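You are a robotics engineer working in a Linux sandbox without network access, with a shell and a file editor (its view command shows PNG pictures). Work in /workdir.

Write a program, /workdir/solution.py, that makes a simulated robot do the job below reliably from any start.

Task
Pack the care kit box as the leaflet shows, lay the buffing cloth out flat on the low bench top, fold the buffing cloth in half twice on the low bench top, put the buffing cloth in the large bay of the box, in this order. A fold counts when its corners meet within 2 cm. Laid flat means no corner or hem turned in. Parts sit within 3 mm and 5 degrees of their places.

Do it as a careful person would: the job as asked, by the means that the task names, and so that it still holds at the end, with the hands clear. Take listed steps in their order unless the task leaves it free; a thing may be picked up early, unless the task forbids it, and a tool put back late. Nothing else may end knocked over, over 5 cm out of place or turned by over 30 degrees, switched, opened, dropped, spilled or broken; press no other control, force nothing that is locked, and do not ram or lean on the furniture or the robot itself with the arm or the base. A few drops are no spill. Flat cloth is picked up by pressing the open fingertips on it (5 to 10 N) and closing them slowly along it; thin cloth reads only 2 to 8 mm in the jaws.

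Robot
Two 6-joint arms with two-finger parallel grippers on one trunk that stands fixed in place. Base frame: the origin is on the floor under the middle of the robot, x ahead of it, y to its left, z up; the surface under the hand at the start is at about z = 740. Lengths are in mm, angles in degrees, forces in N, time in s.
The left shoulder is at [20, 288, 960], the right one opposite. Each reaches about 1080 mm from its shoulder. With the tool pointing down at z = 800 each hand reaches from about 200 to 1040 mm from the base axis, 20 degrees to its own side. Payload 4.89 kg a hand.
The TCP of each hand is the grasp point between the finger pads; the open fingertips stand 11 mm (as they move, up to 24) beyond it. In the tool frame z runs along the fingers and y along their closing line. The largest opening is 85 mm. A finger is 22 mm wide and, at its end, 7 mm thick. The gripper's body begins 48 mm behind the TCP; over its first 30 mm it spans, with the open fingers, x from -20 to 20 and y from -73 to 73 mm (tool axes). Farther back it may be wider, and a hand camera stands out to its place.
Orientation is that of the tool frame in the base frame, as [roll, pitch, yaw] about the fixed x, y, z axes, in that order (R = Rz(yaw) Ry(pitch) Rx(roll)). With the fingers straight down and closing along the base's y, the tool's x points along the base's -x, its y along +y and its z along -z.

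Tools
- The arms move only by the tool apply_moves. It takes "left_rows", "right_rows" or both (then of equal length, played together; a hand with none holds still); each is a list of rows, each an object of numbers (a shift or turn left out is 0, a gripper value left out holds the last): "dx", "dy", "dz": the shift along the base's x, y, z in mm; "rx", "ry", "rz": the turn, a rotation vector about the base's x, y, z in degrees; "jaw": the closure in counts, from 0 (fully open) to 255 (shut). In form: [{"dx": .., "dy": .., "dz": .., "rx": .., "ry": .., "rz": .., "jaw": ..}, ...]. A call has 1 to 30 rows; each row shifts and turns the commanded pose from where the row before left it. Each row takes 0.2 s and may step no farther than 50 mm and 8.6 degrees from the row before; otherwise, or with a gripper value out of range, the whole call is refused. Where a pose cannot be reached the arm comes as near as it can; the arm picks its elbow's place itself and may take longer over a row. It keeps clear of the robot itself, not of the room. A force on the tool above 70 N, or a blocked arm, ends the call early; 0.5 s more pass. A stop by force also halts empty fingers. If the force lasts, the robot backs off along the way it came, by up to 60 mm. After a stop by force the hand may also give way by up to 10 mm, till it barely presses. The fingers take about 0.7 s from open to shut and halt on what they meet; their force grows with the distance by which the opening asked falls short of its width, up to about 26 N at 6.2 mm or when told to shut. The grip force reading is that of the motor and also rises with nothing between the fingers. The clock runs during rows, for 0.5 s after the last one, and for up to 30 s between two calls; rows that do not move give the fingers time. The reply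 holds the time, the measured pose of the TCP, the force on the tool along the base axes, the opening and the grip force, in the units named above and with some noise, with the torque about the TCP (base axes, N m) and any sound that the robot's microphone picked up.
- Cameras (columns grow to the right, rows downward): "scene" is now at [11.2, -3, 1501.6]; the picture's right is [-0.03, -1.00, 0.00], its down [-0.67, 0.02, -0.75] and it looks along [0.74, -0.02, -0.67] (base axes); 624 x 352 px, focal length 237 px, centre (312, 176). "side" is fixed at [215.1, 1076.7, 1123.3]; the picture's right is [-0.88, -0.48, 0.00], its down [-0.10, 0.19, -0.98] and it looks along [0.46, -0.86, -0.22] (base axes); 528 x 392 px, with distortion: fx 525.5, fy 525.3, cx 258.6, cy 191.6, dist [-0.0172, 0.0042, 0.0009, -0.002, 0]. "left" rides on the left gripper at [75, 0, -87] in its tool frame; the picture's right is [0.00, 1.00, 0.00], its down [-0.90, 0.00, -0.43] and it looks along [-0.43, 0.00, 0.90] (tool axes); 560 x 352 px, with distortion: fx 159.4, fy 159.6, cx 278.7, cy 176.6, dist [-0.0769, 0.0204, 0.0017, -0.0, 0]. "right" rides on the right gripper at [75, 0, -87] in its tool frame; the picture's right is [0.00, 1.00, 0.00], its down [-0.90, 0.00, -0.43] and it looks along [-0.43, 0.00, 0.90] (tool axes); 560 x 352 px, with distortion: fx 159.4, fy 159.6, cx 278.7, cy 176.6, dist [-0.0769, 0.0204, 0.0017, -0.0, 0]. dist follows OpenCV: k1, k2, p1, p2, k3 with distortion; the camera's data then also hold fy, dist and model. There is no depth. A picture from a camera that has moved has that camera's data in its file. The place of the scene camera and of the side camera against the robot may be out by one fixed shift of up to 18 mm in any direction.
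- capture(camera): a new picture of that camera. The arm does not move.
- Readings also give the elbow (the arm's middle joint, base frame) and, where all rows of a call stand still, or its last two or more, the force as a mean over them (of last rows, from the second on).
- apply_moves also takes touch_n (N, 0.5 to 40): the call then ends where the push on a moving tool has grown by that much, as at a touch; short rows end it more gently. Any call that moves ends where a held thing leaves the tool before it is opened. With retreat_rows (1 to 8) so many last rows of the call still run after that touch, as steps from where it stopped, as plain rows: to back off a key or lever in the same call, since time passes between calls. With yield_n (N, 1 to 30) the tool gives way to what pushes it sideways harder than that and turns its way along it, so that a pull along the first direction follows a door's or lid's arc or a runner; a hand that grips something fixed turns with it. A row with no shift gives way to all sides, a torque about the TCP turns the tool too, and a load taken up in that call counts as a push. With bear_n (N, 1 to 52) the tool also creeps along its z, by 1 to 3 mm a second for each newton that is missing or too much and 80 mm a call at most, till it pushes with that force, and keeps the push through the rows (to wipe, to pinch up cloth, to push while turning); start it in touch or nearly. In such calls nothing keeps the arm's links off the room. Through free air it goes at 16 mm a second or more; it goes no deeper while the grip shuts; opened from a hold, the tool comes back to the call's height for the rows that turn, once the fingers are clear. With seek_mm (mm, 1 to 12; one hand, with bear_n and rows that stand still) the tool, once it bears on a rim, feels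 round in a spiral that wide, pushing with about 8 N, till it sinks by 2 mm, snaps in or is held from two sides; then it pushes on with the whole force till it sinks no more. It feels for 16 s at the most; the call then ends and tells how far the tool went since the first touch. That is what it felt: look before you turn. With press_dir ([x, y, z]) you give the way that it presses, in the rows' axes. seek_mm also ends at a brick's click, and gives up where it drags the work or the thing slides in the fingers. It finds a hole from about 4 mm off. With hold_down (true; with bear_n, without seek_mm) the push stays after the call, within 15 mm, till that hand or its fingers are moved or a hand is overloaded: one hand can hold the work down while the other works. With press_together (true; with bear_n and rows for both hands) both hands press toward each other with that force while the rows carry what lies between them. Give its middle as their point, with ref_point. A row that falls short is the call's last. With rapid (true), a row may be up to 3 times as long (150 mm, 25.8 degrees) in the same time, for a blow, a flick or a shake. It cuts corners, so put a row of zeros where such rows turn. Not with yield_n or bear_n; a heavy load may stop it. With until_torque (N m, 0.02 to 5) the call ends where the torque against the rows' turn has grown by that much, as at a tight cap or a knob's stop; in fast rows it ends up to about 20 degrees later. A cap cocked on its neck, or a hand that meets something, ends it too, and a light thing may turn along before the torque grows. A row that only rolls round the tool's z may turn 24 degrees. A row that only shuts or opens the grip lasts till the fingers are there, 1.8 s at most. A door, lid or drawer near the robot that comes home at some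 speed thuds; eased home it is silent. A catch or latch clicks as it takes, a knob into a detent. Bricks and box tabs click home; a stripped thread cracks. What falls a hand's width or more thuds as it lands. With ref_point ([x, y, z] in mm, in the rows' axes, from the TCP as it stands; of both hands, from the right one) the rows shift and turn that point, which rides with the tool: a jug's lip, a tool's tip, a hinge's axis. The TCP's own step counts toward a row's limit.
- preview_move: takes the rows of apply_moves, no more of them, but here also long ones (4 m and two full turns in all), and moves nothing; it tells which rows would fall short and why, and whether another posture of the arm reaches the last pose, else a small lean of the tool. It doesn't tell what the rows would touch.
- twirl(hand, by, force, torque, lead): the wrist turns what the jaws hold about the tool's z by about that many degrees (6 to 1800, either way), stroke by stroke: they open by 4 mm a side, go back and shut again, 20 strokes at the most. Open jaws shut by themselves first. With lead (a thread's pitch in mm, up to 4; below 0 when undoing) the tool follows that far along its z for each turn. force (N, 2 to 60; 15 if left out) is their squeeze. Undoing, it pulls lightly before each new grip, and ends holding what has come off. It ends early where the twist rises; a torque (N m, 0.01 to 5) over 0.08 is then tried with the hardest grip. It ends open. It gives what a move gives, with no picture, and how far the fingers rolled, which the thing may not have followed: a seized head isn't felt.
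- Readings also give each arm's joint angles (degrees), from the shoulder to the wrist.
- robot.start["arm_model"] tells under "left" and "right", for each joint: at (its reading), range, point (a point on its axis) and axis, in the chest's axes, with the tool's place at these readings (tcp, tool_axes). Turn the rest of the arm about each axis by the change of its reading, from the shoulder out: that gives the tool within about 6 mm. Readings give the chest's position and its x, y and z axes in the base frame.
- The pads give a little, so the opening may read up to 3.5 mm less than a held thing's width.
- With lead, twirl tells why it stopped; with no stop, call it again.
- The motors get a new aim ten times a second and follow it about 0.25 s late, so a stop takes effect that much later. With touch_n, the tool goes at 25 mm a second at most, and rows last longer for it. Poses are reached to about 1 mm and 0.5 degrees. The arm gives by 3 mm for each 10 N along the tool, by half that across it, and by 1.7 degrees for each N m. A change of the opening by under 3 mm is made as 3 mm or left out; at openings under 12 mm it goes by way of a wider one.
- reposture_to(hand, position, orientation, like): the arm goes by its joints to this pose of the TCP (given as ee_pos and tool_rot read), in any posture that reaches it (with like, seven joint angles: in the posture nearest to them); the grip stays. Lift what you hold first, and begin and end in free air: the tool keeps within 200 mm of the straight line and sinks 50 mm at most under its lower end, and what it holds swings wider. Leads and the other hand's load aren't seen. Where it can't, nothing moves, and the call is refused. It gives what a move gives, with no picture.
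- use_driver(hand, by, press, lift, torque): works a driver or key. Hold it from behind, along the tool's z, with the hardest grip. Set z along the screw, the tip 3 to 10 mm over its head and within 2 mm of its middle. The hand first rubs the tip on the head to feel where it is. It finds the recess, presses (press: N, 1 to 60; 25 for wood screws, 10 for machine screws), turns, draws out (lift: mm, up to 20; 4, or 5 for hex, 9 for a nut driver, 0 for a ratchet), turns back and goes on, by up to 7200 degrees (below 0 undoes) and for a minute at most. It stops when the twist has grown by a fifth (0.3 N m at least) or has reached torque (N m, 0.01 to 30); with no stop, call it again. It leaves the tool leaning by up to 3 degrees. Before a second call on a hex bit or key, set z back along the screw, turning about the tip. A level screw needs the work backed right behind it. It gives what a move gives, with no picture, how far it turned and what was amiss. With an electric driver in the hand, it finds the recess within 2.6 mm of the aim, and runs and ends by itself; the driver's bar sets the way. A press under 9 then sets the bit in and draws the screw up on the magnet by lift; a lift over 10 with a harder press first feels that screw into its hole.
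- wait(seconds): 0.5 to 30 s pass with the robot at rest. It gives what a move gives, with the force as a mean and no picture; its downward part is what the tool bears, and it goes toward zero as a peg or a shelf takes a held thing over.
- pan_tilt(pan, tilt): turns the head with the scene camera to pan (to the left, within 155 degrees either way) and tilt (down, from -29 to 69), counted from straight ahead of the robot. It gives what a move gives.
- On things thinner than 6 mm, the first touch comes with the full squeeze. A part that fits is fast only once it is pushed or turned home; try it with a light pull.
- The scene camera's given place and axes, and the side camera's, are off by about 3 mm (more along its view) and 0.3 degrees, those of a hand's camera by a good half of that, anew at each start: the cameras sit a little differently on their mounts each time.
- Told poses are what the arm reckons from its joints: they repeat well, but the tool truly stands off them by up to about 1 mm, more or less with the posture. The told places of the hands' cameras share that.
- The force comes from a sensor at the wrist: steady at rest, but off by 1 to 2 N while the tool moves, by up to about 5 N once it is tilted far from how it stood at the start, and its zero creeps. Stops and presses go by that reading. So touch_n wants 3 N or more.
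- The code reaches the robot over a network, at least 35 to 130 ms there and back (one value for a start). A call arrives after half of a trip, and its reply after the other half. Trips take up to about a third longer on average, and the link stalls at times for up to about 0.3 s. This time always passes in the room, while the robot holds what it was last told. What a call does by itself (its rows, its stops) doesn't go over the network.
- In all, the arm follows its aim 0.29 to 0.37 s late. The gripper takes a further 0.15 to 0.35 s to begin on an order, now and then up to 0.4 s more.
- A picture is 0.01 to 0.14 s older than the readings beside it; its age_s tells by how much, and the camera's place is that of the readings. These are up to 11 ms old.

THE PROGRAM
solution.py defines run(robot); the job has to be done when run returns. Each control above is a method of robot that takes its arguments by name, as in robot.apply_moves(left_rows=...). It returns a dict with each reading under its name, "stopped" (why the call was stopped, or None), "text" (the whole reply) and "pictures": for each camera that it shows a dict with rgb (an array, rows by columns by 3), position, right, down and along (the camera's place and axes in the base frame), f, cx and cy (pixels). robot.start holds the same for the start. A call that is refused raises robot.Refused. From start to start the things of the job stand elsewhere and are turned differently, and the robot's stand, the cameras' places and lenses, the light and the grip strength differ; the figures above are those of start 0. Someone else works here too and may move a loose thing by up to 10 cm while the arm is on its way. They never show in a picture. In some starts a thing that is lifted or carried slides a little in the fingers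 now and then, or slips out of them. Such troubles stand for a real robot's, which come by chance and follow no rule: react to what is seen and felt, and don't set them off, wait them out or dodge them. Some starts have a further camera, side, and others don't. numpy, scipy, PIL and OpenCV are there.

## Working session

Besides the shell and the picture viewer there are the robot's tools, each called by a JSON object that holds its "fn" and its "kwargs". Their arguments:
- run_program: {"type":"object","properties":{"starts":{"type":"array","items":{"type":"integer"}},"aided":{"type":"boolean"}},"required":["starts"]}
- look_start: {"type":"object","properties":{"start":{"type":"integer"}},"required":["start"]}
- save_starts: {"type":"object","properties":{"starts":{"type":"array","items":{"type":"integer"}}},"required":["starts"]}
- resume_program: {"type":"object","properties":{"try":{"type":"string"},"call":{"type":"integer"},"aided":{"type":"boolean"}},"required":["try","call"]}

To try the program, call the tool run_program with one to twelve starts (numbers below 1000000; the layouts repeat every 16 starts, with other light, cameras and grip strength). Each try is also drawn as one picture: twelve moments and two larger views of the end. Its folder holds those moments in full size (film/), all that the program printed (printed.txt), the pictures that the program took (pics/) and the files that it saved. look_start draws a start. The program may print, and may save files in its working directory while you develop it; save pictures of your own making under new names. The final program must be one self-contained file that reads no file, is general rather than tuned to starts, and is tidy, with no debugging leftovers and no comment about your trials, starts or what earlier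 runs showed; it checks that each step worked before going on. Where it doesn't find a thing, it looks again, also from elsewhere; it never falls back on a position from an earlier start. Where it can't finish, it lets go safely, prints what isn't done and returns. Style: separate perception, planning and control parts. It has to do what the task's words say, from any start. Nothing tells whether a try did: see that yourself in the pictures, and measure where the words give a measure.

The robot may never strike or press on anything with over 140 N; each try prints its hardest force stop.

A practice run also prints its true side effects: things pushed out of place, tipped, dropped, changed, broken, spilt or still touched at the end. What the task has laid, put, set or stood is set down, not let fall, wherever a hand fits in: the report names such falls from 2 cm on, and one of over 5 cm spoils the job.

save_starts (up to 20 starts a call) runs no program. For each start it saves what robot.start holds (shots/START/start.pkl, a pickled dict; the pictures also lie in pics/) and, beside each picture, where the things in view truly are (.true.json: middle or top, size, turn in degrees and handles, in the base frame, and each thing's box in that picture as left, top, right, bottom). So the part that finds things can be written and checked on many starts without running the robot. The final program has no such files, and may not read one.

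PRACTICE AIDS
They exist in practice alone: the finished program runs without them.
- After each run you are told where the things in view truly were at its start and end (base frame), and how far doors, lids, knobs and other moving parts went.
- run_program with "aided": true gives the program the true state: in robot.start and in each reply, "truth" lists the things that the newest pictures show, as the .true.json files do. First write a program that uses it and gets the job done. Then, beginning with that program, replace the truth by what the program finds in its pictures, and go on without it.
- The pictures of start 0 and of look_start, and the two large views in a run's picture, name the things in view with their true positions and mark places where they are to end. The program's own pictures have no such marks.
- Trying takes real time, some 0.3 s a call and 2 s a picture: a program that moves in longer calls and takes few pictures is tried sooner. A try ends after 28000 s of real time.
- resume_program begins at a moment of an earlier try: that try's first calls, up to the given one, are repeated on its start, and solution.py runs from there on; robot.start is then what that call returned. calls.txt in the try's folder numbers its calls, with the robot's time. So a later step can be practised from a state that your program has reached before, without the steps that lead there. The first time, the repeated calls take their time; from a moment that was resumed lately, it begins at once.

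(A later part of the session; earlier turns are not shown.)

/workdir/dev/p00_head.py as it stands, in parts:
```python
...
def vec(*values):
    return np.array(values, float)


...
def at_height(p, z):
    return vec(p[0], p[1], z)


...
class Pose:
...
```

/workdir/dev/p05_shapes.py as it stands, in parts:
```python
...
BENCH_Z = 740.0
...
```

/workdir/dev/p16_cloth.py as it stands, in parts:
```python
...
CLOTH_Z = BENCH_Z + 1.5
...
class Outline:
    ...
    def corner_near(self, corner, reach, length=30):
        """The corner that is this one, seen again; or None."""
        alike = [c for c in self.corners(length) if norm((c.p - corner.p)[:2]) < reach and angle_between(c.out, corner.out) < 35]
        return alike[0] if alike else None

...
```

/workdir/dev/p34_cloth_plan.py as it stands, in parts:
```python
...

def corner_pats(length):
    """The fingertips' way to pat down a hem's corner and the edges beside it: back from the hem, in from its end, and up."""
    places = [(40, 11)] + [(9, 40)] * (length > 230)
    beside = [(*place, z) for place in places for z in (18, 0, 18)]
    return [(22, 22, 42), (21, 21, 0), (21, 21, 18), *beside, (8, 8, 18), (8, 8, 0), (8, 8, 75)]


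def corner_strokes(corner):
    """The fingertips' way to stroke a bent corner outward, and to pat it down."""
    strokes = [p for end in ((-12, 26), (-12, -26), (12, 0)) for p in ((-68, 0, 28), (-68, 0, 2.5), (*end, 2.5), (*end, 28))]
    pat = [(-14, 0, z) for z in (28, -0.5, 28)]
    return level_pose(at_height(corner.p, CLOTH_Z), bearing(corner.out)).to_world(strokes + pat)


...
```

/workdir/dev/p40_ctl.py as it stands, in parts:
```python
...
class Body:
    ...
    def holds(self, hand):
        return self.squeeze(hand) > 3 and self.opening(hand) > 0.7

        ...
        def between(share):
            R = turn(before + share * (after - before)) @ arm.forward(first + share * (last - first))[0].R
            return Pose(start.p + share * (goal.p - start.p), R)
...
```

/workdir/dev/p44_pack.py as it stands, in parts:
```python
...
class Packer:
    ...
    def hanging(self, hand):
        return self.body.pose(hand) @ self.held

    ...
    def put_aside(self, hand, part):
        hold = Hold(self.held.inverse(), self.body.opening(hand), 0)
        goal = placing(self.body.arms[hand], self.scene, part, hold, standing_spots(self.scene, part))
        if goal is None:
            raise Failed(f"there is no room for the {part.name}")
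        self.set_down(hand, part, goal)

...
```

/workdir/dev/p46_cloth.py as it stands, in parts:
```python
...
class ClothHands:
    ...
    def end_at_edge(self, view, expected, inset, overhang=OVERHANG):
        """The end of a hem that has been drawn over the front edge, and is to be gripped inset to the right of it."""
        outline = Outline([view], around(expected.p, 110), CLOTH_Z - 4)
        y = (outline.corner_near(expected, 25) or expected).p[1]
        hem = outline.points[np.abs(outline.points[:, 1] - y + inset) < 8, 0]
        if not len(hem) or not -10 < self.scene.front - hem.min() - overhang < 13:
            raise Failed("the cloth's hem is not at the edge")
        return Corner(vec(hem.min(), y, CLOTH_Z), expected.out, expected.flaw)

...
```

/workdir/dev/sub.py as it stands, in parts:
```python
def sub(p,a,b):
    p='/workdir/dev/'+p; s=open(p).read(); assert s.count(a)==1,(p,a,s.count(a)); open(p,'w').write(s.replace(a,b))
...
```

```bash
cd /workdir; cat dev/p44_pack.py
```

```text
# ======================================================================================
# Control: packing the rigid parts
# ======================================================================================
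TRIES = ((0, 0), (0, 0), (0, 0.7), (0, -0.7), (0, 0), (0.7, 0), (-0.7, 0))      # offsets from a seat as seen
JIGGLE = ((1, 0), (0, 1), (-1, 0), (-1, 0), (0, -1), (0, -1), (1, 0), (1, 0), (0, 1), (-1, 0))


class Packer:
    """The left hand slides the box; the right one fetches the parts and fits them in."""

    def __init__(self, body, eyes, scene):
        self.body, self.eyes, self.scene = body, eyes, scene
        self.held = None        # the pose of the carried part in the frame of the tool that holds it

    def slide_box(self, y):
        """Slides the box to this y near the front edge, its small bay toward the robot."""
        goal = box_goal(self.scene, y)
        self.eyes.park("right")
        for _ in range(6):
            self.eyes.find_box("left")
            if is_at_work(self.scene, y):
                self.eyes.park("left")
                return
            tools = plan_box_drag(self.body.arms["left"], self.scene, goal)
            self.eyes.travel("left", way_in(tools[0], self.scene.skyline(tools[0].p, tools[0].p, 250) + 85)[0], jaw=BOX_OPENING)
            self.body.move("left", tools[0].raised(25))
            if not self.body.touch("left", tools[0], 8) and 6 < self.body.set_jaw("left", 0) < 12:
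                if not self.body.follow({"left": tools[1:]}, step=22):
                    self.scene.put_box(goal)
            self.body.set_jaw("left", BOX_OPENING)
            self.body.follow({"left": [self.body.pose("left").raised(70)]})
        raise Failed("the box could not be moved to its working place")

    def pack(self, part):
        may_fit, trouble, offsets = True, None, itertools.cycle(TRIES)
        for _ in range(20):
            try:
                views = self.eyes.locate(part)
                kind, pick = plan_move(self.body.arms["right"], self.scene, part, may_fit)
                self.take(part, pick, views)
                may_fit = True
                if kind == "hand over":
                    self.hand_over(part, pick.hold)
                    self.put_aside("left", part)
                    self.eyes.park("left")
                elif kind == "set":
                    self.set_down("right", part, pick.goal)
                elif not self.fit_in(part, pick.goal, offsets):
                    raise Failed(f"the {part.name} would not go in")
                elif self.press_home(part):
                    self.scene.places[part] = self.scene.seat(part)
                    self.scene.packed.append(part)
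                    return
                else:
                    may_fit = False
                    self.eyes.find_box("right")
            except SETBACKS as setback:
                trouble = setback
                print(f"Trying the {part.name} again: {setback}.")
                self.recover(part)
        raise Failed(f"the {part.name} is not in its place ({trouble})")

    def recover(self, part):
        """Empties the hands and makes sure of the box."""
        if self.held is not None and self.body.holds("right"):
            with contextlib.suppress(Failed):
                self.put_aside("right", part)
        for hand in HANDS:
            self.body.let_go(hand)
        self.held = None
        self.eyes.park("left")
        self.eyes.find_box("right")
        if not is_at_work(self.scene, PACKING_Y, 2.5):
            self.slide_box(PACKING_Y)

    def take(self, part, pick, views):
        """Grips a part, after a last look from over it."""
        planned = self.scene.places[part]
        above, near, _ = way_in(pick.tool, CLEAR_Z)
        self.eyes.travel("right", above, jaw=pick.opening)
        self.body.move("right", near.raised(min(35, above.p[2] - near.p[2])))
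        view = self.eyes.view("right")
        if any(self.scene.has_gone(p, [view]) for p in PARTS
               if p in self.scene.places and norm(self.scene.places[p].p - planned.p) < 120):
            raise Failed(f"the {part.name} or a neighbour has moved")
        pose = fit_edges(part, views + [view], planned, (2, 2, 2, 3, 3, 3), self.scene.solids(without=part)).pose
        tool = pose @ planned.inverse() @ pick.tool
        self.body.move("right", tool.backed(APPROACH))
        if self.body.touch("right", tool, 6) and norm(self.body.pose("right").p - tool.p) > 3:
            self.body.follow({"right": [tool.backed(APPROACH)]})
            raise Failed(f"the hand met something at the {part.name}")
        if not -3.6 < self.body.set_jaw("right", 0) - pick.hold.width < 2.5:
            raise Failed(f"the {part.name} is not in the fingers")
        held = self.body.pose("right").inverse() @ tool @ pick.hold.tool.inverse()
        self.held = Pose(held.p + (pick.hold.tool.inverse().p - held.p) * Y, held.R)
        del self.scene.places[part]

    def hanging(self, hand):
        return self.body.pose(hand) @ self.held

    def carry(self, hand, part, goal):
        """Carries the part, low over the things on the bench, till it hangs in this pose."""
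        self.body.move(hand, self.body.plumb(hand, -15), step=15)
        start, load = self.body.aims[hand], self.held.to_world(part.skin)
        path = plan_carry(self.body.arms[hand], self.scene, self.body.joints(hand), start, goal @ self.held.inverse(), load)
        self.body.move(hand, *path, step=35)

    def check_hold(self, hand, part, view, may_swivel=True):
        """Notes how the part sits in the fingers, where it may have slid."""
        if not self.body.holds(hand):
            raise Failed(f"the {part.name} slipped from the fingers")
        tool = self.body.pose(hand)
        fit = fit_edges(part, [view], tool @ self.held, (1.5, 1.5, 0.15, 0.15, 0.15, 0.4), (), tool.R)
        if may_swivel:
            slid = best_fit(part, [view], tool @ self.held, (4, 0.5, 5, 0.3, 6, 0.3), (), tool.R)
            fit = slid if slid.count > 1.3 * fit.count + 3 else fit
        self.held = tool.inverse() @ fit.pose

    def set_down(self, hand, part, goal):
        self.carry(hand, part, goal.raised(25))
        self.check_hold(hand, part, self.eyes.view(hand))
        tool = goal @ self.held.inverse()
        self.body.move(hand, tool.raised(8))
        self.body.touch(hand, tool.raised(-8), 4)
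        self.scene.places[part] = self.hanging(hand)
        self.release(hand)

    def put_aside(self, hand, part):
        hold = Hold(self.held.inverse(), self.body.opening(hand), 0)
        goal = placing(self.body.arms[hand], self.scene, part, hold, standing_spots(self.scene, part))
        if goal is None:
            raise Failed(f"there is no room for the {part.name}")
        self.set_down(hand, part, goal)

    def release(self, hand):
        self.held = None
        self.body.set_jaw(hand, self.body.opening(hand) + 11)
        self.body.move(hand, *way_in(self.body.pose(hand), CLEAR_Z)[1::-1])

    def hand_over(self, part, hold):
        """Passes a slab from the right hand to the left, which then holds it by its upper edge."""
        pose, taking = plan_handover(self.scene, part, hold)
        self.carry("right", part, pose)
        self.check_hold("right", part, self.eyes.view("right"))
        tool = self.hanging("right") @ taking.tool
        self.eyes.travel("left", tool.backed(80), jaw=taking.width + 30)
        self.body.move("left", tool.backed(30))
        if (self.body.touch("left", tool, 8) or not self.body.is_at("left", tool)
                or abs(self.body.set_jaw("left", 0) - taking.width) > 3.6):
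            raise Failed(f"the left hand missed the {part.name}")
        self.body.set_jaw("right", hold.width + 20)
        self.body.move("right", self.body.pose("right").backed(70))
        self.eyes.park("right")
        self.held = taking.tool.inverse()
        if taking.tool.R[2, 2] > 0:
            self.held = self.held @ Pose(np.zeros(3), turn(180 * X))

    def sight(self, part):
        """From one picture: the pose of the part in the hand, and its seat."""
        view = self.eyes.view("right")
        self.check_hold("right", part, view, may_swivel=part not in WELLS)
        hanging = [(part, self.hanging("right"))]
        box = self.scene.places[BOX]
        if not (self.scene.refit_box([view], box, hanging) or self.scene.find_box([view], around(box.p, 130), hanging)):
            raise Failed("the box is out of sight")
        return self.hanging("right"), self.scene.seat(part)

    def line_up(self, part, stance, height):
        """Brings the part in the hand to a pose (given against its seat), but this much higher, as nearly as the arm can."""
        for _ in range(4):
            hanging, seat = self.sight(part)
            wanted = (seat @ stance).raised(height)
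            miss = np.abs(wanted.p - hanging.p)
            if miss[:2].max() < 0.6 and miss[2] < 1.5 and (part in WELLS or np.abs(turn_of(wanted.R @ hanging.R.T)).max() < 0.35):
                return
            tool = wanted @ self.held.inverse()
            if miss[:2].max() > 8:
                self.body.move("right", self.body.plumb("right", hanging.p[2] - wanted.p[2] - 20), tool.raised(20), step=20)
            if miss.max() > 3:
                self.body.move("right", tool, step=20)
            else:
                self.body.nudge("right", tool)

    def fit_in(self, part, goal, offsets):
        """Lowers a part into its seat and lets go; tells whether it went in. If not, it is still in the hand."""
        depth = RACK.depth if part in WELLS else BOX.depth
        stance, gripped = self.scene.seat(part).inverse() @ goal, self.held
        self.carry("right", part, goal.raised(depth + 25))
        self.sight(part)
        for along, across in itertools.islice(offsets, 3):
            if norm(turn_of(self.held.R @ gripped.R.T)) > 5:
                return False
            self.line_up(part, stance.shifted(vec(along, across, 0)), depth + (5 if part is RACK else 8))
            hover = self.body.pose("right").p[2]
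            if self.enter_well(part) if part in WELLS else self.enter_box(part):
                self.scene.places[part] = self.scene.seat(part)
                self.release("right")
                return True
            swivelled = self.above(part) < depth - 8        # with one end on the rim and the other one deep in
            self.body.move("right", self.body.plumb("right", self.body.pose("right").p[2] - hover), step=10)
            if swivelled:
                return False
        return False

    def above(self, part):
        return self.hanging("right").p[2] - self.scene.seat(part).p[2]

    def descend(self, part, height, force):
        """Lowers the part in the hand to this height over its seat; tells whether it met something."""
        return self.body.touch("right", self.body.plumb("right", self.above(part) - height), force, step=4)

    def jiggle(self, sinking):
        self.body.send({"right": [{"dx": dx, "dy": dy, "dz": -sinking / len(JIGGLE)} for dx, dy in JIGGLE] + [{}]})

    def bottom(self, part, depth):
        """Lowers a part that has entered its seat as far as the fingers can follow; returns how far it fell short."""
        tips = self.body.pose("right").to_world([(x, 0, fingertip(self.body.opening("right"))) for x in (-11, 11)])[:, 2].min()
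        room = tips - (self.scene.seat(part).p[2] - part.height / 2 + depth) - 2
        lowest = -1.5 if part is DIVIDER else max(self.above(part) - room, -1.5)
        if self.above(part) > max(lowest, 0) + 1:
            self.descend(part, lowest, 6)
        return self.above(part) - max(lowest, 0)

    def enter_box(self, part):
        """A slab swivels in the fingers before a rim is felt, so it always goes in with a jiggle."""
        self.descend(part, BOX.depth - 1.2, 3)
        self.jiggle(1.5)
        self.jiggle(2.0)
        return self.bottom(part, BOX.depth) < 5

    def enter_well(self, part):
        if self.descend(part, RACK.depth - 8, 3):
            rim = self.above(part)
            if rim > RACK.depth + 1.5:      # it has slid down in the fingers, so it was not lined up as it seemed
                self.held = self.body.pose("right").inverse() @ self.hanging("right").raised(RACK.depth - 1 - rim)
                return False
            self.jiggle(1.5)
            if self.descend(part, rim - 8, 4) and self.above(part) > rim - 3:
                self.body.send({"right": [{}, {}]}, bear_n=7, seek_mm=3, press_dir=[0, 0, -1])
            if self.above(part) > max(rim - 5, RACK.depth - 6):
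                return False
        self.bottom(part, RACK.depth)
        return True

    def press_home(self, part):
        """Presses a part down with the shut fingers; tells whether its top is as low as it should be, and it looks right."""
        seat = self.scene.seat(part)
        top = seat.to_world((RACK_BRIDGE if part is RACK else 0, 0, part.height / 2))
        tool = tool_down(top + fingertip(0) * Z, min((-90, 90), key=lambda yaw: abs(yaw - bearing(-self.body.pose("right").R[:, 0]))))
        self.eyes.travel("right", Pose(at_height(tool.p, CLEAR_Z + 15), tool.R), jaw=0)
        view = self.eyes.view("right")
        self.scene.refit_box([view], self.scene.places[BOX], [(part, seat)])
        if (norm(self.scene.seat(part).p - seat.p) > 8
                or colour_match(part, [view], self.scene.seat(part), self.scene.solids(without=part)) < 0):
            return False
        tool = tool.shifted(self.scene.seat(part).p - seat.p)
        self.body.move("right", tool.raised(18))
        met = self.body.touch("right", tool.raised(-6), 7, step=4)
        height = self.body.pose("right").p[2] - tool.p[2]
        self.body.move("right", self.body.plumb("right", self.body.pose("right").p[2] - CLEAR_Z))
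        return met and -4.5 < height < 2
```

```bash
cd /workdir; cat dev/p16_cloth.py; cat dev/p42_eyes.py; cat dev/p90_run.py
```

```text
# ======================================================================================
# Perception: the cloth
# ======================================================================================
CLOTH_SIDE = 290.0
FOLDED_SIDE = CLOTH_SIDE / 2
CLOTH_Z = BENCH_Z + 1.5
GAP_DARKNESS = 0.17     # how much darker than the cloth a gap between its layers is, at least (see View.tones)


def greenness(view):
    return -view.tones[..., 1] - 0.5 * view.tones[..., 2]


def cloth_footprint(views, front):
    """Points of the bench that the cloth covers in all the views that show them."""
    grid = bench_grid(((front, -620), (front + 520, 260)), 6)
    seen, green = np.zeros((2, *grid.shape[:2]), int)
    for view in views:
        shown = view.sees(grid + 5 * Z)
        seen += shown
        green += shown & (view.lookup(greenness(view), view.project(grid + 5 * Z)) > 0.22)
    return grid[ndimage.binary_opening((seen > 0) & (green >= 0.7 * seen), np.ones((3, 3)))]


@dataclass
class Corner:
    p: np.ndarray
    out: np.ndarray     # along its diagonal, out of the cloth
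    flaw: float         # 0 for a sharp right angle between straight edges; over 1 it hardly is a true corner


def fit_line(points):
    """A point on the line through the points, its direction from the first to the last, and how far they stray from it."""
    middle = points.mean(axis=0)
    _, spread, axes = np.linalg.svd(points - middle, full_matrices=False)
    return middle, axes[0] * np.sign(axes[0] @ (points[-1] - points[0])), spread[1] / math.sqrt(len(points))


def crossing(first, second):
    """Where two level lines (point, direction) meet."""
    (p, d), (q, e) = first[:2], second[:2]
    return p + d * np.cross(q - p, e)[2] / np.cross(d, e)[2]


class Outline:
    """The outline of the cloth on a level, as far as all the views agree on it: points 1 mm apart, anticlockwise."""

    def __init__(self, views, region, z=CLOTH_Z):
        grid = bench_grid(region, 1.0, z)
        green = np.full(grid.shape[:2], np.inf)
        for view in views:
            pixels = view.project(grid)
            green = np.where(view.lookup(view.clear, pixels, False), np.minimum(green, view.sample(greenness(view), pixels)), green)
        covered = ndimage.binary_opening(np.isfinite(green) & (green > 0.19), np.ones((3, 3)))
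        contours = cv2.findContours(covered.astype(np.uint8), cv2.RETR_EXTERNAL, cv2.CHAIN_APPROX_NONE)[0]
        contour = max(contours, key=cv2.contourArea, default=None)
        self.area = 0.0 if contour is None else cv2.contourArea(contour) + len(contour) / 2
        self.points, self.sure, self.core = np.zeros((0, 3)), np.zeros(0, bool), None
        if self.area > 400:
            inside = cv2.drawContours(np.zeros(covered.shape, np.uint8), [contour], 0, 1, cv2.FILLED)
            self.core = grid.reshape(-1, 3)[cv2.distanceTransform(inside, cv2.DIST_L2, 5).argmax()]       # farthest from the outline
            cells = contour[:, 0, ::-1]
            cells = cells if cv2.contourArea(cells, oriented=True) > 0 else cells[::-1]
            points = ndimage.gaussian_filter1d(grid[tuple(cells.T)], 1.5, axis=0, mode="wrap")
            run = np.r_[0, np.cumsum(np.linalg.norm(np.diff(points, axis=0), axis=1))]
            picked = np.searchsorted(run, np.arange(0, run[-1], 1.0))
            self.points = points[picked]
            self.sure = ndimage.binary_erosion(np.isfinite(green), iterations=4)[tuple(cells[picked].T)]     # not cut off

    def __bool__(self):
        return len(self.points) > 80

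    @property
    def middle(self):
        return (self.points.min(axis=0) + self.points.max(axis=0)) / 2

    def _corner_at(self, index, length):
        spans = [(index + side * np.arange(7, length)) % len(self.points) for side in (1, -1)]
        lines = [fit_line(self.points[span]) for span in spans]
        angle = bearing(lines[1][1]) - bearing(lines[0][1])
        if not (self.sure[np.concatenate(spans)].all() and 45 < angle % 360 < 135):
            return None
        tip = crossing(*lines)
        blunt = max(norm(tip - self.points[index]) - 3, 0)
        flaw = norm([(angle % 360 - 90) / 18, lines[0][2] / 1.2, lines[1][2] / 1.2, blunt / 4])
        return Corner(tip, -unit(lines[0][1] + lines[1][1]), flaw)

    def corners(self, length=38):
        """The places where two edges, each about this long, meet at about a right angle; the truest first."""
        if not self:
            return []
        ahead, behind = (np.roll(self.points, -side * 14, axis=0) - self.points for side in (1, -1))
        sharpness = np.cross(ahead, behind)[:, 2] + (ahead * behind).sum(axis=1)
        peaks = np.flatnonzero((sharpness == ndimage.maximum_filter1d(sharpness, 25, mode="wrap")) & (sharpness > 0))
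        found = [self._corner_at(index, length) for index in peaks]
        return sorted((corner for corner in found if corner), key=lambda corner: corner.flaw)

    def corner_near(self, corner, reach, length=30):
        """The corner that is this one, seen again; or None."""
        alike = [c for c in self.corners(length) if norm((c.p - corner.p)[:2]) < reach and angle_between(c.out, corner.out) < 35]
        return alike[0] if alike else None

    def edge_end(self, corner, side):
        """The end of the nearly straight edge that leaves a corner anticlockwise (side 1) or clockwise (side -1)."""
        first = np.linalg.norm(self.points - corner.p, axis=1).argmin()
        run = self.points[(first + side * np.arange(len(self.points) // 2)) % len(self.points)] - corner.p
        straight = lambda last: np.abs(np.cross(unit(run[last]), run[:last])[:, 2]).max() < 13
        return corner.p + max((run[last] for last in range(5, len(run), 3) if straight(last)), key=norm, default=run[5])

    def sheet(self):
        """The four corners (near right, far right, far left, near left) of the four straight edges that fit the outline."""
        box = cv2.boxPoints(cv2.minAreaRect(self.points[:, :2].astype(np.float32)))
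        corners = np.c_[box, np.full(4, self.points[0, 2])]
        corners = np.array(sorted(corners, key=lambda c: (bearing(c - corners.mean(axis=0)) + 180) % 360))
        for _ in range(2):
            lines = []
            for a, b in zip(corners, np.roll(corners, -1, axis=0)):
                along, aside = (self.points - a) @ unit(b - a), np.cross(unit(b - a), self.points - a)[:, 2]
                on_it = (along > 8) & (along < norm(b - a) - 8) & (np.abs(aside) < 20)
                lines.append(fit_line(self.points[on_it]) if on_it.sum() > 30 else (a, unit(b - a)))
            corners = np.array([crossing(lines[i - 1], lines[i]) for i in range(4)])
        return corners

    def gaps(self, points):
        """How far these points are from the outline."""
        return spatial.cKDTree(self.points[:, :2]).query(np.asarray(points)[:, :2])[0]


class ClothSight:
    """What some views show of the cloth: its outline, and the corners that lie on the bench."""

    def __init__(self, views, region, z=CLOTH_Z):
        self.views, self.outline = views, Outline(views, region, z)
        singles, self.corners = [Outline([view], region, z) for view in views], []
        for corner in sorted((c for single in singles for c in single.corners()), key=lambda c: c.flaw):
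            if all(norm(corner.p - known.p) > 20 for known in self.corners):
                seen = [single for view, single in zip(views, singles)
                        if single and view.sees(corner.p + 6 * np.r_[np.eye(3), -np.eye(3)]).all()]
                raised = max([single.gaps([corner.p])[0] for single in seen], default=0.0)
                self.corners.append(Corner(corner.p, corner.out, math.hypot(corner.flaw, max(raised - 3, 0) / 6)))
        self.corners.sort(key=lambda c: c.flaw)

    def openness(self):
        return self.outline.area / CLOTH_SIDE ** 2

    def dent(self):
        """By how many mm the outline strays from its four straight edges."""
        corners = self.outline.sheet()
        return float(max(self.outline.gaps(np.linspace(a, b, 40)).max() for a, b in zip(corners, np.roll(corners, -1, axis=0))))

    def unevenness(self):
        """By how many mm the outline fails to be the whole square; a turned-in corner or hem makes it large."""
        corners = self.outline.sheet()
        short = CLOTH_SIDE - np.linalg.norm(np.roll(corners, -1, axis=0) - corners, axis=1)
        return max(self.dent(), float(short.max()) / 2)

    def blunt_corners(self):
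        """The corners of the whole square that the outline falls short of."""
        corners = self.outline.sheet()
        return [Corner(p, unit(p - corners.mean(axis=0)), 9.0) for p in corners[self.outline.gaps(corners) > 6.5]]

    def gapes(self):
        """Places along the far edge at which a dark gap shows inside the outline: there a hem curls up from the layer below."""
        points = self.outline.points
        inward = np.array([unit(np.cross(Z, along)) for along in np.roll(points, -12, axis=0) - np.roll(points, 12, axis=0)])
        rungs = points[:, None] + np.arange(5, 22)[:, None] * inward[:, None]
        lightness = [view.sample(view.tones[..., 0], view.project(rungs)) for view in self.views]
        darkness = [np.median(rung[:, 9:], axis=1) - rung[:, :4].min(axis=1) for rung in lightness]
        dark = ndimage.uniform_filter1d(darkness, 17, mode="wrap").min(axis=0) > GAP_DARKNESS
        beside = np.flatnonzero(ndimage.maximum_filter1d(dark & (inward[:, 0] < -0.6), 25, mode="wrap"))
        return [Corner(points[index], X, 9.0) for index in beside[4::16]]

    def misfold(self, folds):
        """About how far apart the corners are, at most, of cloth that should be folded in half so many times."""
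        corners = self.outline.sheet()
        sides = np.sort(np.linalg.norm(np.roll(corners, -1, axis=0) - corners, axis=1))
        halved = sides[:2 * folds] - FOLDED_SIDE
        whole = abs(sides[2:].mean() - CLOTH_SIDE) if folds == 1 else 0.0
        outside = np.max([np.cross(self.outline.points - a, unit(b - a))[:, 2] for a, b in zip(corners, np.roll(corners, -1, axis=0))])
        return float(max(2 * halved.max(), -0.7 * halved.min(), whole, 1.5 * outside))


# ======================================================================================
# Control: looking
# ======================================================================================
LOOK_Z = CLEAR_Z - 10 - CAMERA[2]
PARKED = {"left": tool_down((470, 470, 980)), "right": tool_down((470, -540, 980))}
OUTLOOKS = (((0, 0, 0), (90, 60, 0, -60, -90)),         # the shift and the yaws of one survey after another
            ((-25, 0, 0), (0, 30, -30)),
            ((0, 50, -30), (90, 60, -60, -90, 0)))


class Eyes:
    """Takes the hands' cameras where they are needed and keeps the scene up to date."""

    def __init__(self, body, scene):
        self.body, self.scene = body, scene
        self.mounts = {hand: None for hand in HANDS}
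        self.outlooks = itertools.cycle(OUTLOOKS)

    def view(self, hand):
        picture = self.body.robot.capture(camera=hand)["pictures"][hand]
        return View(picture, self.mounts[hand], self.body.pose(hand), self.body.opening(hand))

    def travel(self, hand, goal, **options):
        """Takes an empty hand up, over everything and to a pose that is clear of everything."""
        now = self.body.pose(hand)
        rise = [now.raised(CLEAR_Z - now.p[2])] if now.p[2] < CLEAR_Z - 5 else []
        self.body.move(hand, *rise, goal, **options)

    def park(self, hand):
        if not self.body.is_at(hand, PARKED[hand]):
            self.travel(hand, PARKED[hand])

    def look(self, hand, eye, target, **options):
        self.travel(hand, viewpoint(self.body.arms[hand], self.body.pose(hand), vec(*eye), vec(*target), **options), jaw=85)
        return self.view(hand)

    def calibrate(self, hand):
        """Finds how the hand's camera sits by looking at the empty box with the wrist turned several ways."""
        middle, views = self.scene.places[BOX].p, []
        for shift, yaws in ((-50, (-60, -75, -90)), (0, (0, 15, -15)), (60, (0, 15, -15)), (0, (90, 75, 105))):
            views.append(self.look(hand, at_height(middle + shift * Y, LOOK_Z), middle, yaws=yaws))
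        self.mounts[hand] = fit_mount(views, on_bench(self.scene.places[BOX]))
        if self.mounts[hand] is None:
            return False
        for view in views:
            view.remount(self.mounts[hand])
        self.scene.front = find_front_edge(views) or self.scene.front
        return self.scene.front is not None and self.scene.refit_box(views, self.scene.places[BOX]) and self.scene.orient_box(views)

    def find_box(self, hand):
        """Looks for the box at its last place, then all over the hand's side of the bench."""
        if BOX in self.scene.places:
            box = self.scene.places[BOX]
            view = self.look(hand, at_height(box.p, LOOK_Z + 50), box.p)
            if self.scene.refit_box([view], box) or self.scene.find_box([view], around(box.p, 130)):
                return
        views = []
        for x, y in ((780, 130), (740, 0), (740, 300), (860, 130)):
            views.append(self.look(hand, (x, y, 1080), (x + 30, y, BENCH_Z)))
            if len(views) > 1 and self.scene.find_box(views, ((640, -150), (1050, 420))):
                return
        raise Failed("the box wasn't found")

    def survey(self, parts):
        """Finds the job board, the cloth and these parts, looking over more of the bench for those that are missing."""
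        front, views, missing = self.scene.front, [], list(parts)
        for part in parts:
            self.scene.places.pop(part, None)
        for rows, region in (((-130, -380, -620), ((front, -800), (front + 440, -230))),
                             ((80, -250, -500), ((front, -820), (front + 520, 260)))):
            stops = [(front + 110, y, 20) for y in rows] + [(front + 250, y, 90) for y in rows[:0:-1]]
            shift, yaws = next(self.outlooks)
            views += [self.look("right", vec(x, y, 1030) + shift, vec(x + ahead, y, BENCH_Z) + shift, yaws=yaws)
                      for x, y, ahead in stops]
            self.scene.find_board(views, ((front + 100, -720), (front + 330, -330)))
            self.scene.cloth = cloth_footprint(views, front)
            missing = [part for part in sorted(missing, key=lambda part: -len(part.skin))
                       if not self.scene.find_part(part, views, region)]
            if not missing:
                return
        if parts[0] in missing:
            raise Failed(f"the {parts[0].name} wasn't found")

    def inspect(self, part):
        """Looks at a part from two sides; tells whether it is near its last place. Its neighbours are checked too."""
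        pose = self.scene.places[part]
        lengthwise = pose.R[:, 2] if part in WELLS else pose.R[:, 0]
        across = unit(np.cross(Z, lengthwise)) if abs(lengthwise[2]) < 0.8 else Y
        spread = 120 if part is TIN and tilt_of(pose) < 50 else 70
        eyes = [at_height(pose.p + side * spread * across, LOOK_Z) for side in (1, -1)]
        eyes.sort(key=lambda eye: norm(eye - self.body.pose("right").to_world(CAMERA)))
        views = [self.look("right", eye, pose.p) for eye in eyes]
        for other in PARTS:
            if (other is not part and other in self.scene.places and other not in self.scene.packed
                    and self.scene.has_gone(other, views)):
                self.scene.find_part(other, views, around(self.scene.places[other].p, 130))
        return views if self.scene.find_part(part, views, around(pose.p, 130)) else None

    def check_packed(self):
        """Looks into the box from two sides, and strikes off the parts that are no longer in their seats."""
        hand, other = HANDS if self.scene.places[BOX].p[1] > (PACKING_Y + ASIDE_Y) / 2 else HANDS[::-1]
        self.park(other)
        self.find_box(hand)
        rack = self.scene.seat(RACK).p
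        views = [self.look(hand, at_height(rack + shift, LOOK_Z + 20), rack) for shift in (vec(60, -50, 0), vec(20, 60, 0))]
        for part in [part for part in self.scene.packed if self.scene.has_gone(part, views)]:
            self.scene.packed.remove(part)

    def locate(self, part):
        """Close views of a part, whose place in the scene is then exact."""
        for _ in range(4):
            if part in self.scene.places:
                last = self.scene.places[part].p
                views = self.inspect(part) if self.body.arms["right"].reaches(tool_down(at_height(last - 150 * X, CLEAR_Z))) else None
                if views and norm(self.scene.places[part].p - last) < 30:
                    return views
                if views:
                    continue
            self.survey([part] + [other for other in PARTS if other is not part and other not in self.scene.packed])
        raise Failed(f"the {part.name} wasn't found")


# ======================================================================================
# The job
# ======================================================================================
class Job:
    """The steps in their order, and how far they have got."""
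    CLOTH_STEPS = ("laying the cloth out flat and folding it", "folding the cloth again", "putting the cloth in the box")
    CLOTH_ROUNDS = 20
    PATIENCE = 3000.0       # seconds, after which the cloth is not begun anew

    def __init__(self, robot):
        self.body, self.scene = Body(robot), Scene()
        self.eyes = Eyes(self.body, self.scene)
        self.packer = Packer(self.body, self.eyes, self.scene)
        self.hands = ClothHands(self.body, self.eyes, self.scene)
        self.spreader, self.folder = Spreader(self.hands), Folder(self.hands)
        self.cloth_steps_done = 0

    def get_ready(self):
        """Brings the box within the right hand's reach and calibrates both hands' cameras on it."""
        self.eyes.park("right")
        self.calibrate("left")
        self.packer.slide_box(PACKING_Y)
        self.calibrate("right")

    def calibrate(self, hand):
        for _ in range(3):
            self.eyes.find_box(hand)
            if self.eyes.calibrate(hand):
                return
        raise Failed("the box can't be made out")

    def unpacked(self):
        return [part for part in PARTS if part not in self.scene.packed]

    def pack_box(self):
        """Packs what is not in the box, till a look finds all the parts in their seats."""
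        for _ in range(3):
            if self.unpacked() and not is_at_work(self.scene, PACKING_Y):
                self.packer.slide_box(PACKING_Y)
            for part in self.unpacked():
                self.packer.pack(part)
            self.eyes.check_packed()
            if not self.unpacked():
                return
        raise Failed("parts don't stay in their seats")

    def next_cloth_step(self):
        """Checks the last fold and does the step after it; begins anew if the cloth doesn't lie as it should."""
        fussy = self.body.reading["time_s"] < self.PATIENCE * 0.6
        folded = self.folder.measure(self.cloth_steps_done, fussy) if self.cloth_steps_done else None
        if folded is None:
            if self.cloth_steps_done:
                print("The cloth does not lie neatly folded, so it is spread again.")
            self.cloth_steps_done = 0
            self.folder.first_fold(self.spreader.spread())
        elif self.cloth_steps_done == 1:
            self.folder.second_fold(*folded)
        else:
            self.folder.stow(*folded)
            if not self.folder.is_stowed():
                raise Failed("the cloth does not lie neatly in the bay")
        self.cloth_steps_done += 1

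    def work_cloth(self):
        afresh = True
        for _ in range(self.CLOTH_ROUNDS):
            try:
                if afresh:
                    self.hands.drop()
                    self.packer.slide_box(ASIDE_Y)
                self.next_cloth_step()
                afresh = False
            except SETBACKS as setback:
                print(f"Taking up the cloth again: {setback}.")
                afresh = True
            if self.cloth_steps_done == len(self.CLOTH_STEPS):
                return
            if self.body.reading["time_s"] > self.PATIENCE and self.cloth_steps_done == 0:
                break
        self.hands.drop()
        raise Failed("the cloth would not lie as it should")

    def undone(self):
        return [f"packing the {part.name}" for part in self.unpacked()] + list(self.CLOTH_STEPS[self.cloth_steps_done:])

    def clear_hands(self):
        for hand in HANDS:
            with contextlib.suppress(Failed):
                self.body.let_go(hand)
                self.eyes.park(hand)


def run(robot):
    job = Job(robot)
    try:
        job.get_ready()
        job.pack_box()
        job.work_cloth()
        job.pack_box()
    except Exception as trouble:        # whatever it is, the hands have to let go safely
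        print(f"Stopped: {trouble}. Not done: {', '.join(job.undone()) or 'the last check'}.")
    else:
        print("The box is packed, and the folded cloth lies in its large bay.")
    job.clear_hands()
```

```bash
cd /workdir; cat dev/ends.py; cat dev/t_ear.py; cat dev/sub.py; cat dev/seq.py; ls runs | tail -20
```

```text
import numpy as np, itertools
ENDS={
'050_start46':[[733,373,754],[724,381,747],[729,379,751],[742,368,751]],
'051_start46':[[733,371,755],[745,354,752],[731,375,747],[737,367,756]],
'051_start49':[[734,380,747],[739,373,749],[731,375,749],[731,371,760]],
'051_start50':[[730,372,747],[734,367,748],[735,371,748],[741,371,751]],
'051_start53':[[728,369,747],[734,370,749],[729,368,754],[742,369,754]],
'051_start55':[[728,374,750],[733,369,756],[728,368,756],[736,365,749]],
'051_start48':[[728,382,747],[730,370,748],[728,368,749],[731,370,749]],
'051_start51':[[727,373,747],[737,368,759],[733,371,753],[745,353,750]],
'051_start52':[[734,370,753],[736,373,747],[738,369,748],[734,370,750]],
}
if __name__=='__main__':
    for k,c in ENDS.items():
        c=np.array(c,float); print(k,sorted(round(float(np.linalg.norm(a-b)),1) for a,b in itertools.combinations(c,2)))
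import sys; sys.argv=['x']
exec(open('/workdir/dev/zoom.py').read().split("if __name__")[0])
G={'051_start46':26,'051_start51':27,'051_start49':16,'051_start53':16,'051_start50':12,'051_start55':12,'051_start48':14,'051_start52':7}
def rect(v,p,r=30,k=3.5,z=744):
    g=bench_grid(((p[0]-r,p[1]-r),(p[0]+r,p[1]+r)),1/k,z)[::-1,::-1]
    im=cv2.remap(bgr(v),v.project(g).astype('f4'),None,cv2.INTER_CUBIC); return np.clip(255*(im/255.)**0.8,0,255).astype('u1')
ims=[]
for run,g in G.items():
    names=sorted((f[:-4] for f in os.listdir(f'/workdir/runs/{run}/pics') if f.endswith('.png') and not f.startswith('000')),key=lambda n:int(n.split('_')[0]))
    R=[n for n in names if n.endswith('right')]
    i=names.index(R[-1])  # packet at the edge
    n=names[i-12:i+1]
    # 0,1: at edge L,R ; 2,3: in-air F1 L,R ; 4,5: F1 measure ; 6: strip at edge ; 7,8: in-air F2 L,R ; 9,10 F2 measure ; 11 packet
    n=n[1:]
    V=[pic(run,x) for x in n]
    c=Outline(V[4:6],((560,-330),(1080,220)),744.5).sheet()
    row=[rect(V[0],vec(605,78,0),z=741),rect(V[2],V[2].camera.p*0+vec(830,80,0),r=42,k=2.5,z=760),rect(V[4],c[2]+vec(-14,-14,0)),rect(V[5],c[2]+vec(-14,-14,0)),rect(V[8],vec(866,-115,0)),rect(V[5],c[1]+vec(-14,14,0)),rect(V[6],vec(605,-115,0)),rect(V[1],vec(605,-188,0),z=741)]
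    for im,t in zip(row,('edge L','air L','F1 L a','F1 L b','F2 air','F1 R','strip edge','edge R')): cv2.putText(im,'%s %d %s'%(run[-2:],g,t),(3,12),0,.45,(0,0,255),1)
    ims+=row
save('o',ims,8)
def sub(p,a,b):
    p='/workdir/dev/'+p; s=open(p).read(); assert s.count(a)==1,(p,a,s.count(a)); open(p,'w').write(s.replace(a,b))
def between(p,a,b,new):
    p='/workdir/dev/'+p; s=open(p).read(); i=s.index(a); j=s.index(b,i) if b else len(s); open(p,'w').write(s[:i]+new+s[j:])
# seq.py RUN n: top views of the last n pictures
import sys; A=sys.argv[1:]; sys.argv=['x']
exec(open('/workdir/dev/zoom.py').read().split("if __name__")[0])
run=A[0]
names=sorted((f[:-4] for f in os.listdir(f'/workdir/runs/{run}/pics') if f.endswith('.png') and not f.startswith('000')),key=lambda n:int(n.split('_')[0]))[-int(A[1]):-3]
ims=[]
for i,n in enumerate(names):
    v=pic(run,n); g=bench_grid(((570,-250),(950,130)),1.2)[::-1,::-1]
    if i>=len(names)-2: g=bench_grid(((680,210),(890,420)),.66,750)[::-1,::-1]
    im=cv2.remap(bgr(v),v.project(g).astype('f4'),None,cv2.INTER_CUBIC); im=np.clip(255*(im/255.)**0.8,0,255).astype('u1'); cv2.putText(im,n,(3,12),0,.45,(0,0,255),1); ims.append(im)
save(A[2] if len(A)>2 else 'o',ims,6)
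049_start32
049_start35
049_start36
049_start41
050_start38
050_start40
050_start42
050_start43
050_start44
050_start45
050_start46
050_start47
051_start46
051_start48
051_start49
051_start50
051_start51
051_start52
051_start53
051_start55
```

```bash
cd /workdir; cp -r dev dev_bak_051; cat > /tmp/ed.py <<'EOF'
from sub import *
between('p34_cloth_plan.py','def corner_pats(length):','def corner_strokes','''def corner_pats(length):
    """The fingertips' way to pat down a hem's corner and the edges beside it: back from the hem, in from its end, and up.
    A long hem's corner is brushed outward to its tip, which a pat would turn in where it stands up."""
    if length > 230:
        places, tip = [(40, 11), (9, 40)], [(30, 30, 18), (30, 30, 4.5), (28, 28, 4.5), (7, 7, 4.5), (7, 7, 0), (7, 7, 75)]
    else:
        places, tip = [(40, 11)], [(8, 8, 18), (8, 8, 0), (8, 8, 75)]
    return [(22, 22, 42), (21, 21, 0), (21, 21, 18)] + [(*place, z) for place in places for z in (18, 0, 18)] + tip


''')
sub('p46_cloth.py','''        y = (outline.corner_near(expected, 25) or expected).p[1]
        hem = outline''','''        corner = outline.corner_near(expected, 25)
        y = (corner or expected).p[1]
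        if inset and not (corner and corner.flaw < 1):      # where the corner droops, the side edge on the bench tells better
            y = outline.side_edge(at_height(vec(self.scene.front + 12, expected.p[1], 0), CLOTH_Z)) or y
        hem = outline''')
sub('p16_cloth.py','''    def edge_end(self''','''    def side_edge(self, p):
        """The y of the edge that runs along x near this point; or None."""
        y = self.points[(np.abs(self.points - p)[:, :2] < (12, 25)).all(axis=1), 1]
        return float(np.median(y)) if len(y) > 15 and np.ptp(y) < 9 else None

    def edge_end(self''')
sub('p44_pack.py','''        if self.held is not None and self.body.holds("right"):
            with contextlib.suppress(Failed):
                self.put_aside("right", part)
''','''        if self.held is not None and self.body.holds("right"):
            with contextlib.suppress(Failed):
                self.put_aside("right", part)
        elif self.held is not None and part not in self.scene.places:       # it is looked for first where it was lost
            lost = self.hanging("right")
            self.scene.places[part] = Pose(at_height(lost.p, BENCH_Z + part.height / 2), lost.R)
''')
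EOF
cd dev; python3 - < /tmp/ed.py; cd ..; grep -n "slipped\|left the\|holds" dev/p40_ctl.py; cat dev/p20_scene.py | sed -n 1,200p
```

```text
36:    def holds(self, hand):
135:        """Lowers whatever the hand holds till it rests, opens the fingers and draws back."""
137:        if self.holds(hand):


# ======================================================================================
# Perception: what is known of the bench
# ======================================================================================
def level_pose(p, yaw):
    return Pose(np.asarray(p, float), turn(yaw * Z))


def on_bench(box):
    return level_pose(at_height(box.p, BENCH_Z + BOX.half[2]), bearing(box.R[:, 0]))


def tilt_of(pose):
    return angle_between(pose.R[:, 2], Z)


def plain_pose(shape, pose):
    """Of the poses in which a symmetrical part looks the same, the one that is most nearly upright."""
    R = pose.R
    if shape is DIVIDER and (R[2, 2] if abs(R[2, 2]) > 0.7 else R[2, 1]) < 0 or shape is CORK and R[2, 2] < 0:
        R = R @ turn(180 * X)
    if isinstance(shape, Turned):
        R = frame_from(R[:, 2], np.cross(Z, R[:, 2]) if tilt_of(Pose(pose.p, R)) % 175 > 5 else Y)
    return Pose(pose.p, R)


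def around(p, distance):
    return p[:2] - distance, p[:2] + distance


class Scene:
    """The last known places of the rigid things, the cloth's footprint and the bench's front edge."""

    def __init__(self):
        self.front = None
        self.places = {}
        self.packed = []
        self.cloth = np.zeros((0, 3))

    def solids(self, without=None):
        return [(shape, pose) for shape, pose in self.places.items() if shape not in (without, BOARD)]

    def seat(self, part):
        """Where a part belongs."""
        if part in WELLS:
            return self.places[RACK] @ Pose(vec(WELLS[part], 0, RACK.half[2] - RACK.depth + part.height / 2), np.eye(3))
        along = SLOTS_Y if part is DIVIDER else SMALL_BAY_Y
        return self.places[BOX] @ level_pose((0, along, BOX.half[2] - BOX.depth + part.height / 2), 0)

    def put_box(self, pose):
        """Notes the box's place; what is packed goes with it."""
        for part in self.packed:
            self.places[part] = pose @ self.places[BOX].inverse() @ self.places[part]
        self.places[BOX] = pose

    def refit_box(self, views, guess, others=()):
        """Fits the box, with what is packed in it, near a guess; tells whether it is there."""
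        guess = on_bench(guess)
        inside = [(part, self.places[BOX].inverse() @ self.places[part]) for part in self.packed]
        whole = Assembly([(BOX, level_pose((0, 0, 0), 0))] + [(part, pose) for part, pose in inside if part not in WELLS])
        others = [(part, guess @ pose) for part, pose in inside if part in WELLS] + list(others)
        fit = best_fit(whole, views, guess, (7, 7, 0.15 if all(v.calibrated for v in views) else 2, 0.05, 0.05, 2), others, guess.R)
        if fit.support < 0.6 or fit.count < 40:
            return False
        self.put_box(fit.pose)
        return True

    def find_box(self, views, region, others=()):
        """Looks for the box within region; which way round it lies is taken from its last place."""
        rim = find_dark_rectangle(views, BOX.bay, BENCH_Z + BOX.height, region)
        if rim is None:
            return False
        last = bearing(self.places[BOX].R[:, 0]) if BOX in self.places else 0.0
        return self.refit_box(views, level_pose(rim.p, last + wrap(bearing(rim.R[:, 0]) - last, 180)), others)

    def orient_box(self, views):
        """Tells the empty box's ends apart by its slots."""
        ways = [self.places[BOX], self.places[BOX] @ level_pose((0, 0, 0), 180)]
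        darkness = [slot_darkness(views, way) for way in ways]
        self.places[BOX] = ways[int(np.argmax(darkness))]
        return abs(darkness[0] - darkness[1]) > 0.08

    def find_board(self, views, region):
        top = find_dark_rectangle(views, BOARD.size[:2] - 4, BENCH_Z + BOARD.height, region)
        if top is not None:
            self.places[BOARD] = level_pose(top.p - BOARD.half[2] * Z, 90 + wrap(bearing(top.R[:, 0]) - 90, 180))

    def refit_part(self, part, views, guesses):
        """Fits a part near the best of some guesses, either way round, level or tilted; tells whether it is there."""
        others = self.solids(without=part)
        ways = [np.eye(3)] + {TIN: [turn(180 * X)], RACK: [turn(180 * Z)]}.get(part, [])

        def rated(fitter, guess, level):
            tip = 0.5 if level else 6
            fit = fitter(part, views, settled(part, guess) if level else guess, (3, 3, 3, tip, tip, 6), others)
            match = colour_match(part, views, fit.pose, others)
            return 0.5 * match + 2 * fit.support + 0.1 * level, match, level, fit

        rough = [rated(fit_edges, Pose(guess.p, guess.R @ R), level) for guess in guesses for R in ways for level in (False, True)]
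        fine = [rated(best_fit, fit.pose, level) for _, _, level, fit in sorted(rough, key=lambda entry: -entry[0])[:3]]
        rating, match, _, fit = max(fine, key=lambda entry: entry[0])
        self.last = match, fit.support, fit.count  # DEV
        if rating < 1.45 or match < -0.1 or fit.support < 0.5 or fit.count < 35:
            return False
        self.places[part] = plain_pose(part, fit.pose)
        return True

    def find_part(self, part, views, region):
        (x0, y0), high = region
        others = self.solids(without=part)
        guesses = search(part, views, ((max(x0, self.front - 15), y0), high), others)
        if part in self.places:
            guesses.append(self.places[part])
        if high[1] < self.places[BOX].p[1] - BOX.half[0] or part in WELLS and RACK not in self.packed:
            return self.refit_part(part, views, guesses)
        if self.refit_part(part, views, guesses + [self.seat(part)]):
            return True
        wedged = part in WELLS and colour_match(part, views, self.seat(part), others) > 1.2     # neighbours hide most of its edges
        if wedged:
            self.places[part] = plain_pose(part, best_fit(part, views, self.seat(part), (2, 2, 3, 3, 3, 0.5), others).pose)
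        return wedged

    def has_gone(self, part, views):
        """Whether the views show that a part is no longer at its last place."""
        pose, others = self.places[part], self.solids(without=part)
        return (colour_match(part, views, pose, others, unseen=1.0) < -0.2
                and fit_edges(part, views, pose, (2,) * 6, others).support < 0.55)

    def obstacles(self, middle, without=None, reach=220.0):
        """Points on all that stands near a place, and the room that a hand has to leave to each."""
        floor = bench_grid(around(middle, reach), 5).reshape(-1, 3)
        ground = [floor[floor[:, 0] > self.front - 3]]
        things = [self.cloth + height * Z for height in (3, 15, 30, 42)]
        for shape, pose in self.places.items():
            if shape is BOARD:
                ground.append(pose.to_world(BOARD.skin[BOARD.normals[:, 2] >= 0]))
                things += [pose.to_world(HOLDER.skin + holder) for holder in HOLDERS]
            elif shape is BOX:
                things.append(pose.to_world(BOX.skin[(BOX.hollow_distance(BOX.skin) > 0) & (BOX.normals[:, 2] >= 0)]))
            elif shape is not without:
                things.append(pose.to_world(shape.skin))
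        near = lambda points: points[(np.abs(points[:, :2] - middle[:2]) < reach).all(axis=1)]
        return near(np.concatenate(ground)), near(np.concatenate(things))

    def skyline(self, a, b, width=110.0):
        """The height of the tallest thing near the way from a to b."""
        _, things = self.obstacles((a + b) / 2, reach=norm(b - a) / 2 + width)
        way = (b - a)[:2]
        shares = np.clip((things[:, :2] - a[:2]) @ way / max(way @ way, 1.0), 0, 1)
        near = np.linalg.norm(things[:, :2] - a[:2] - shares[:, None] * way, axis=1) < width
        return float(things[near, 2].max(initial=BENCH_Z + BOARD.height))
```

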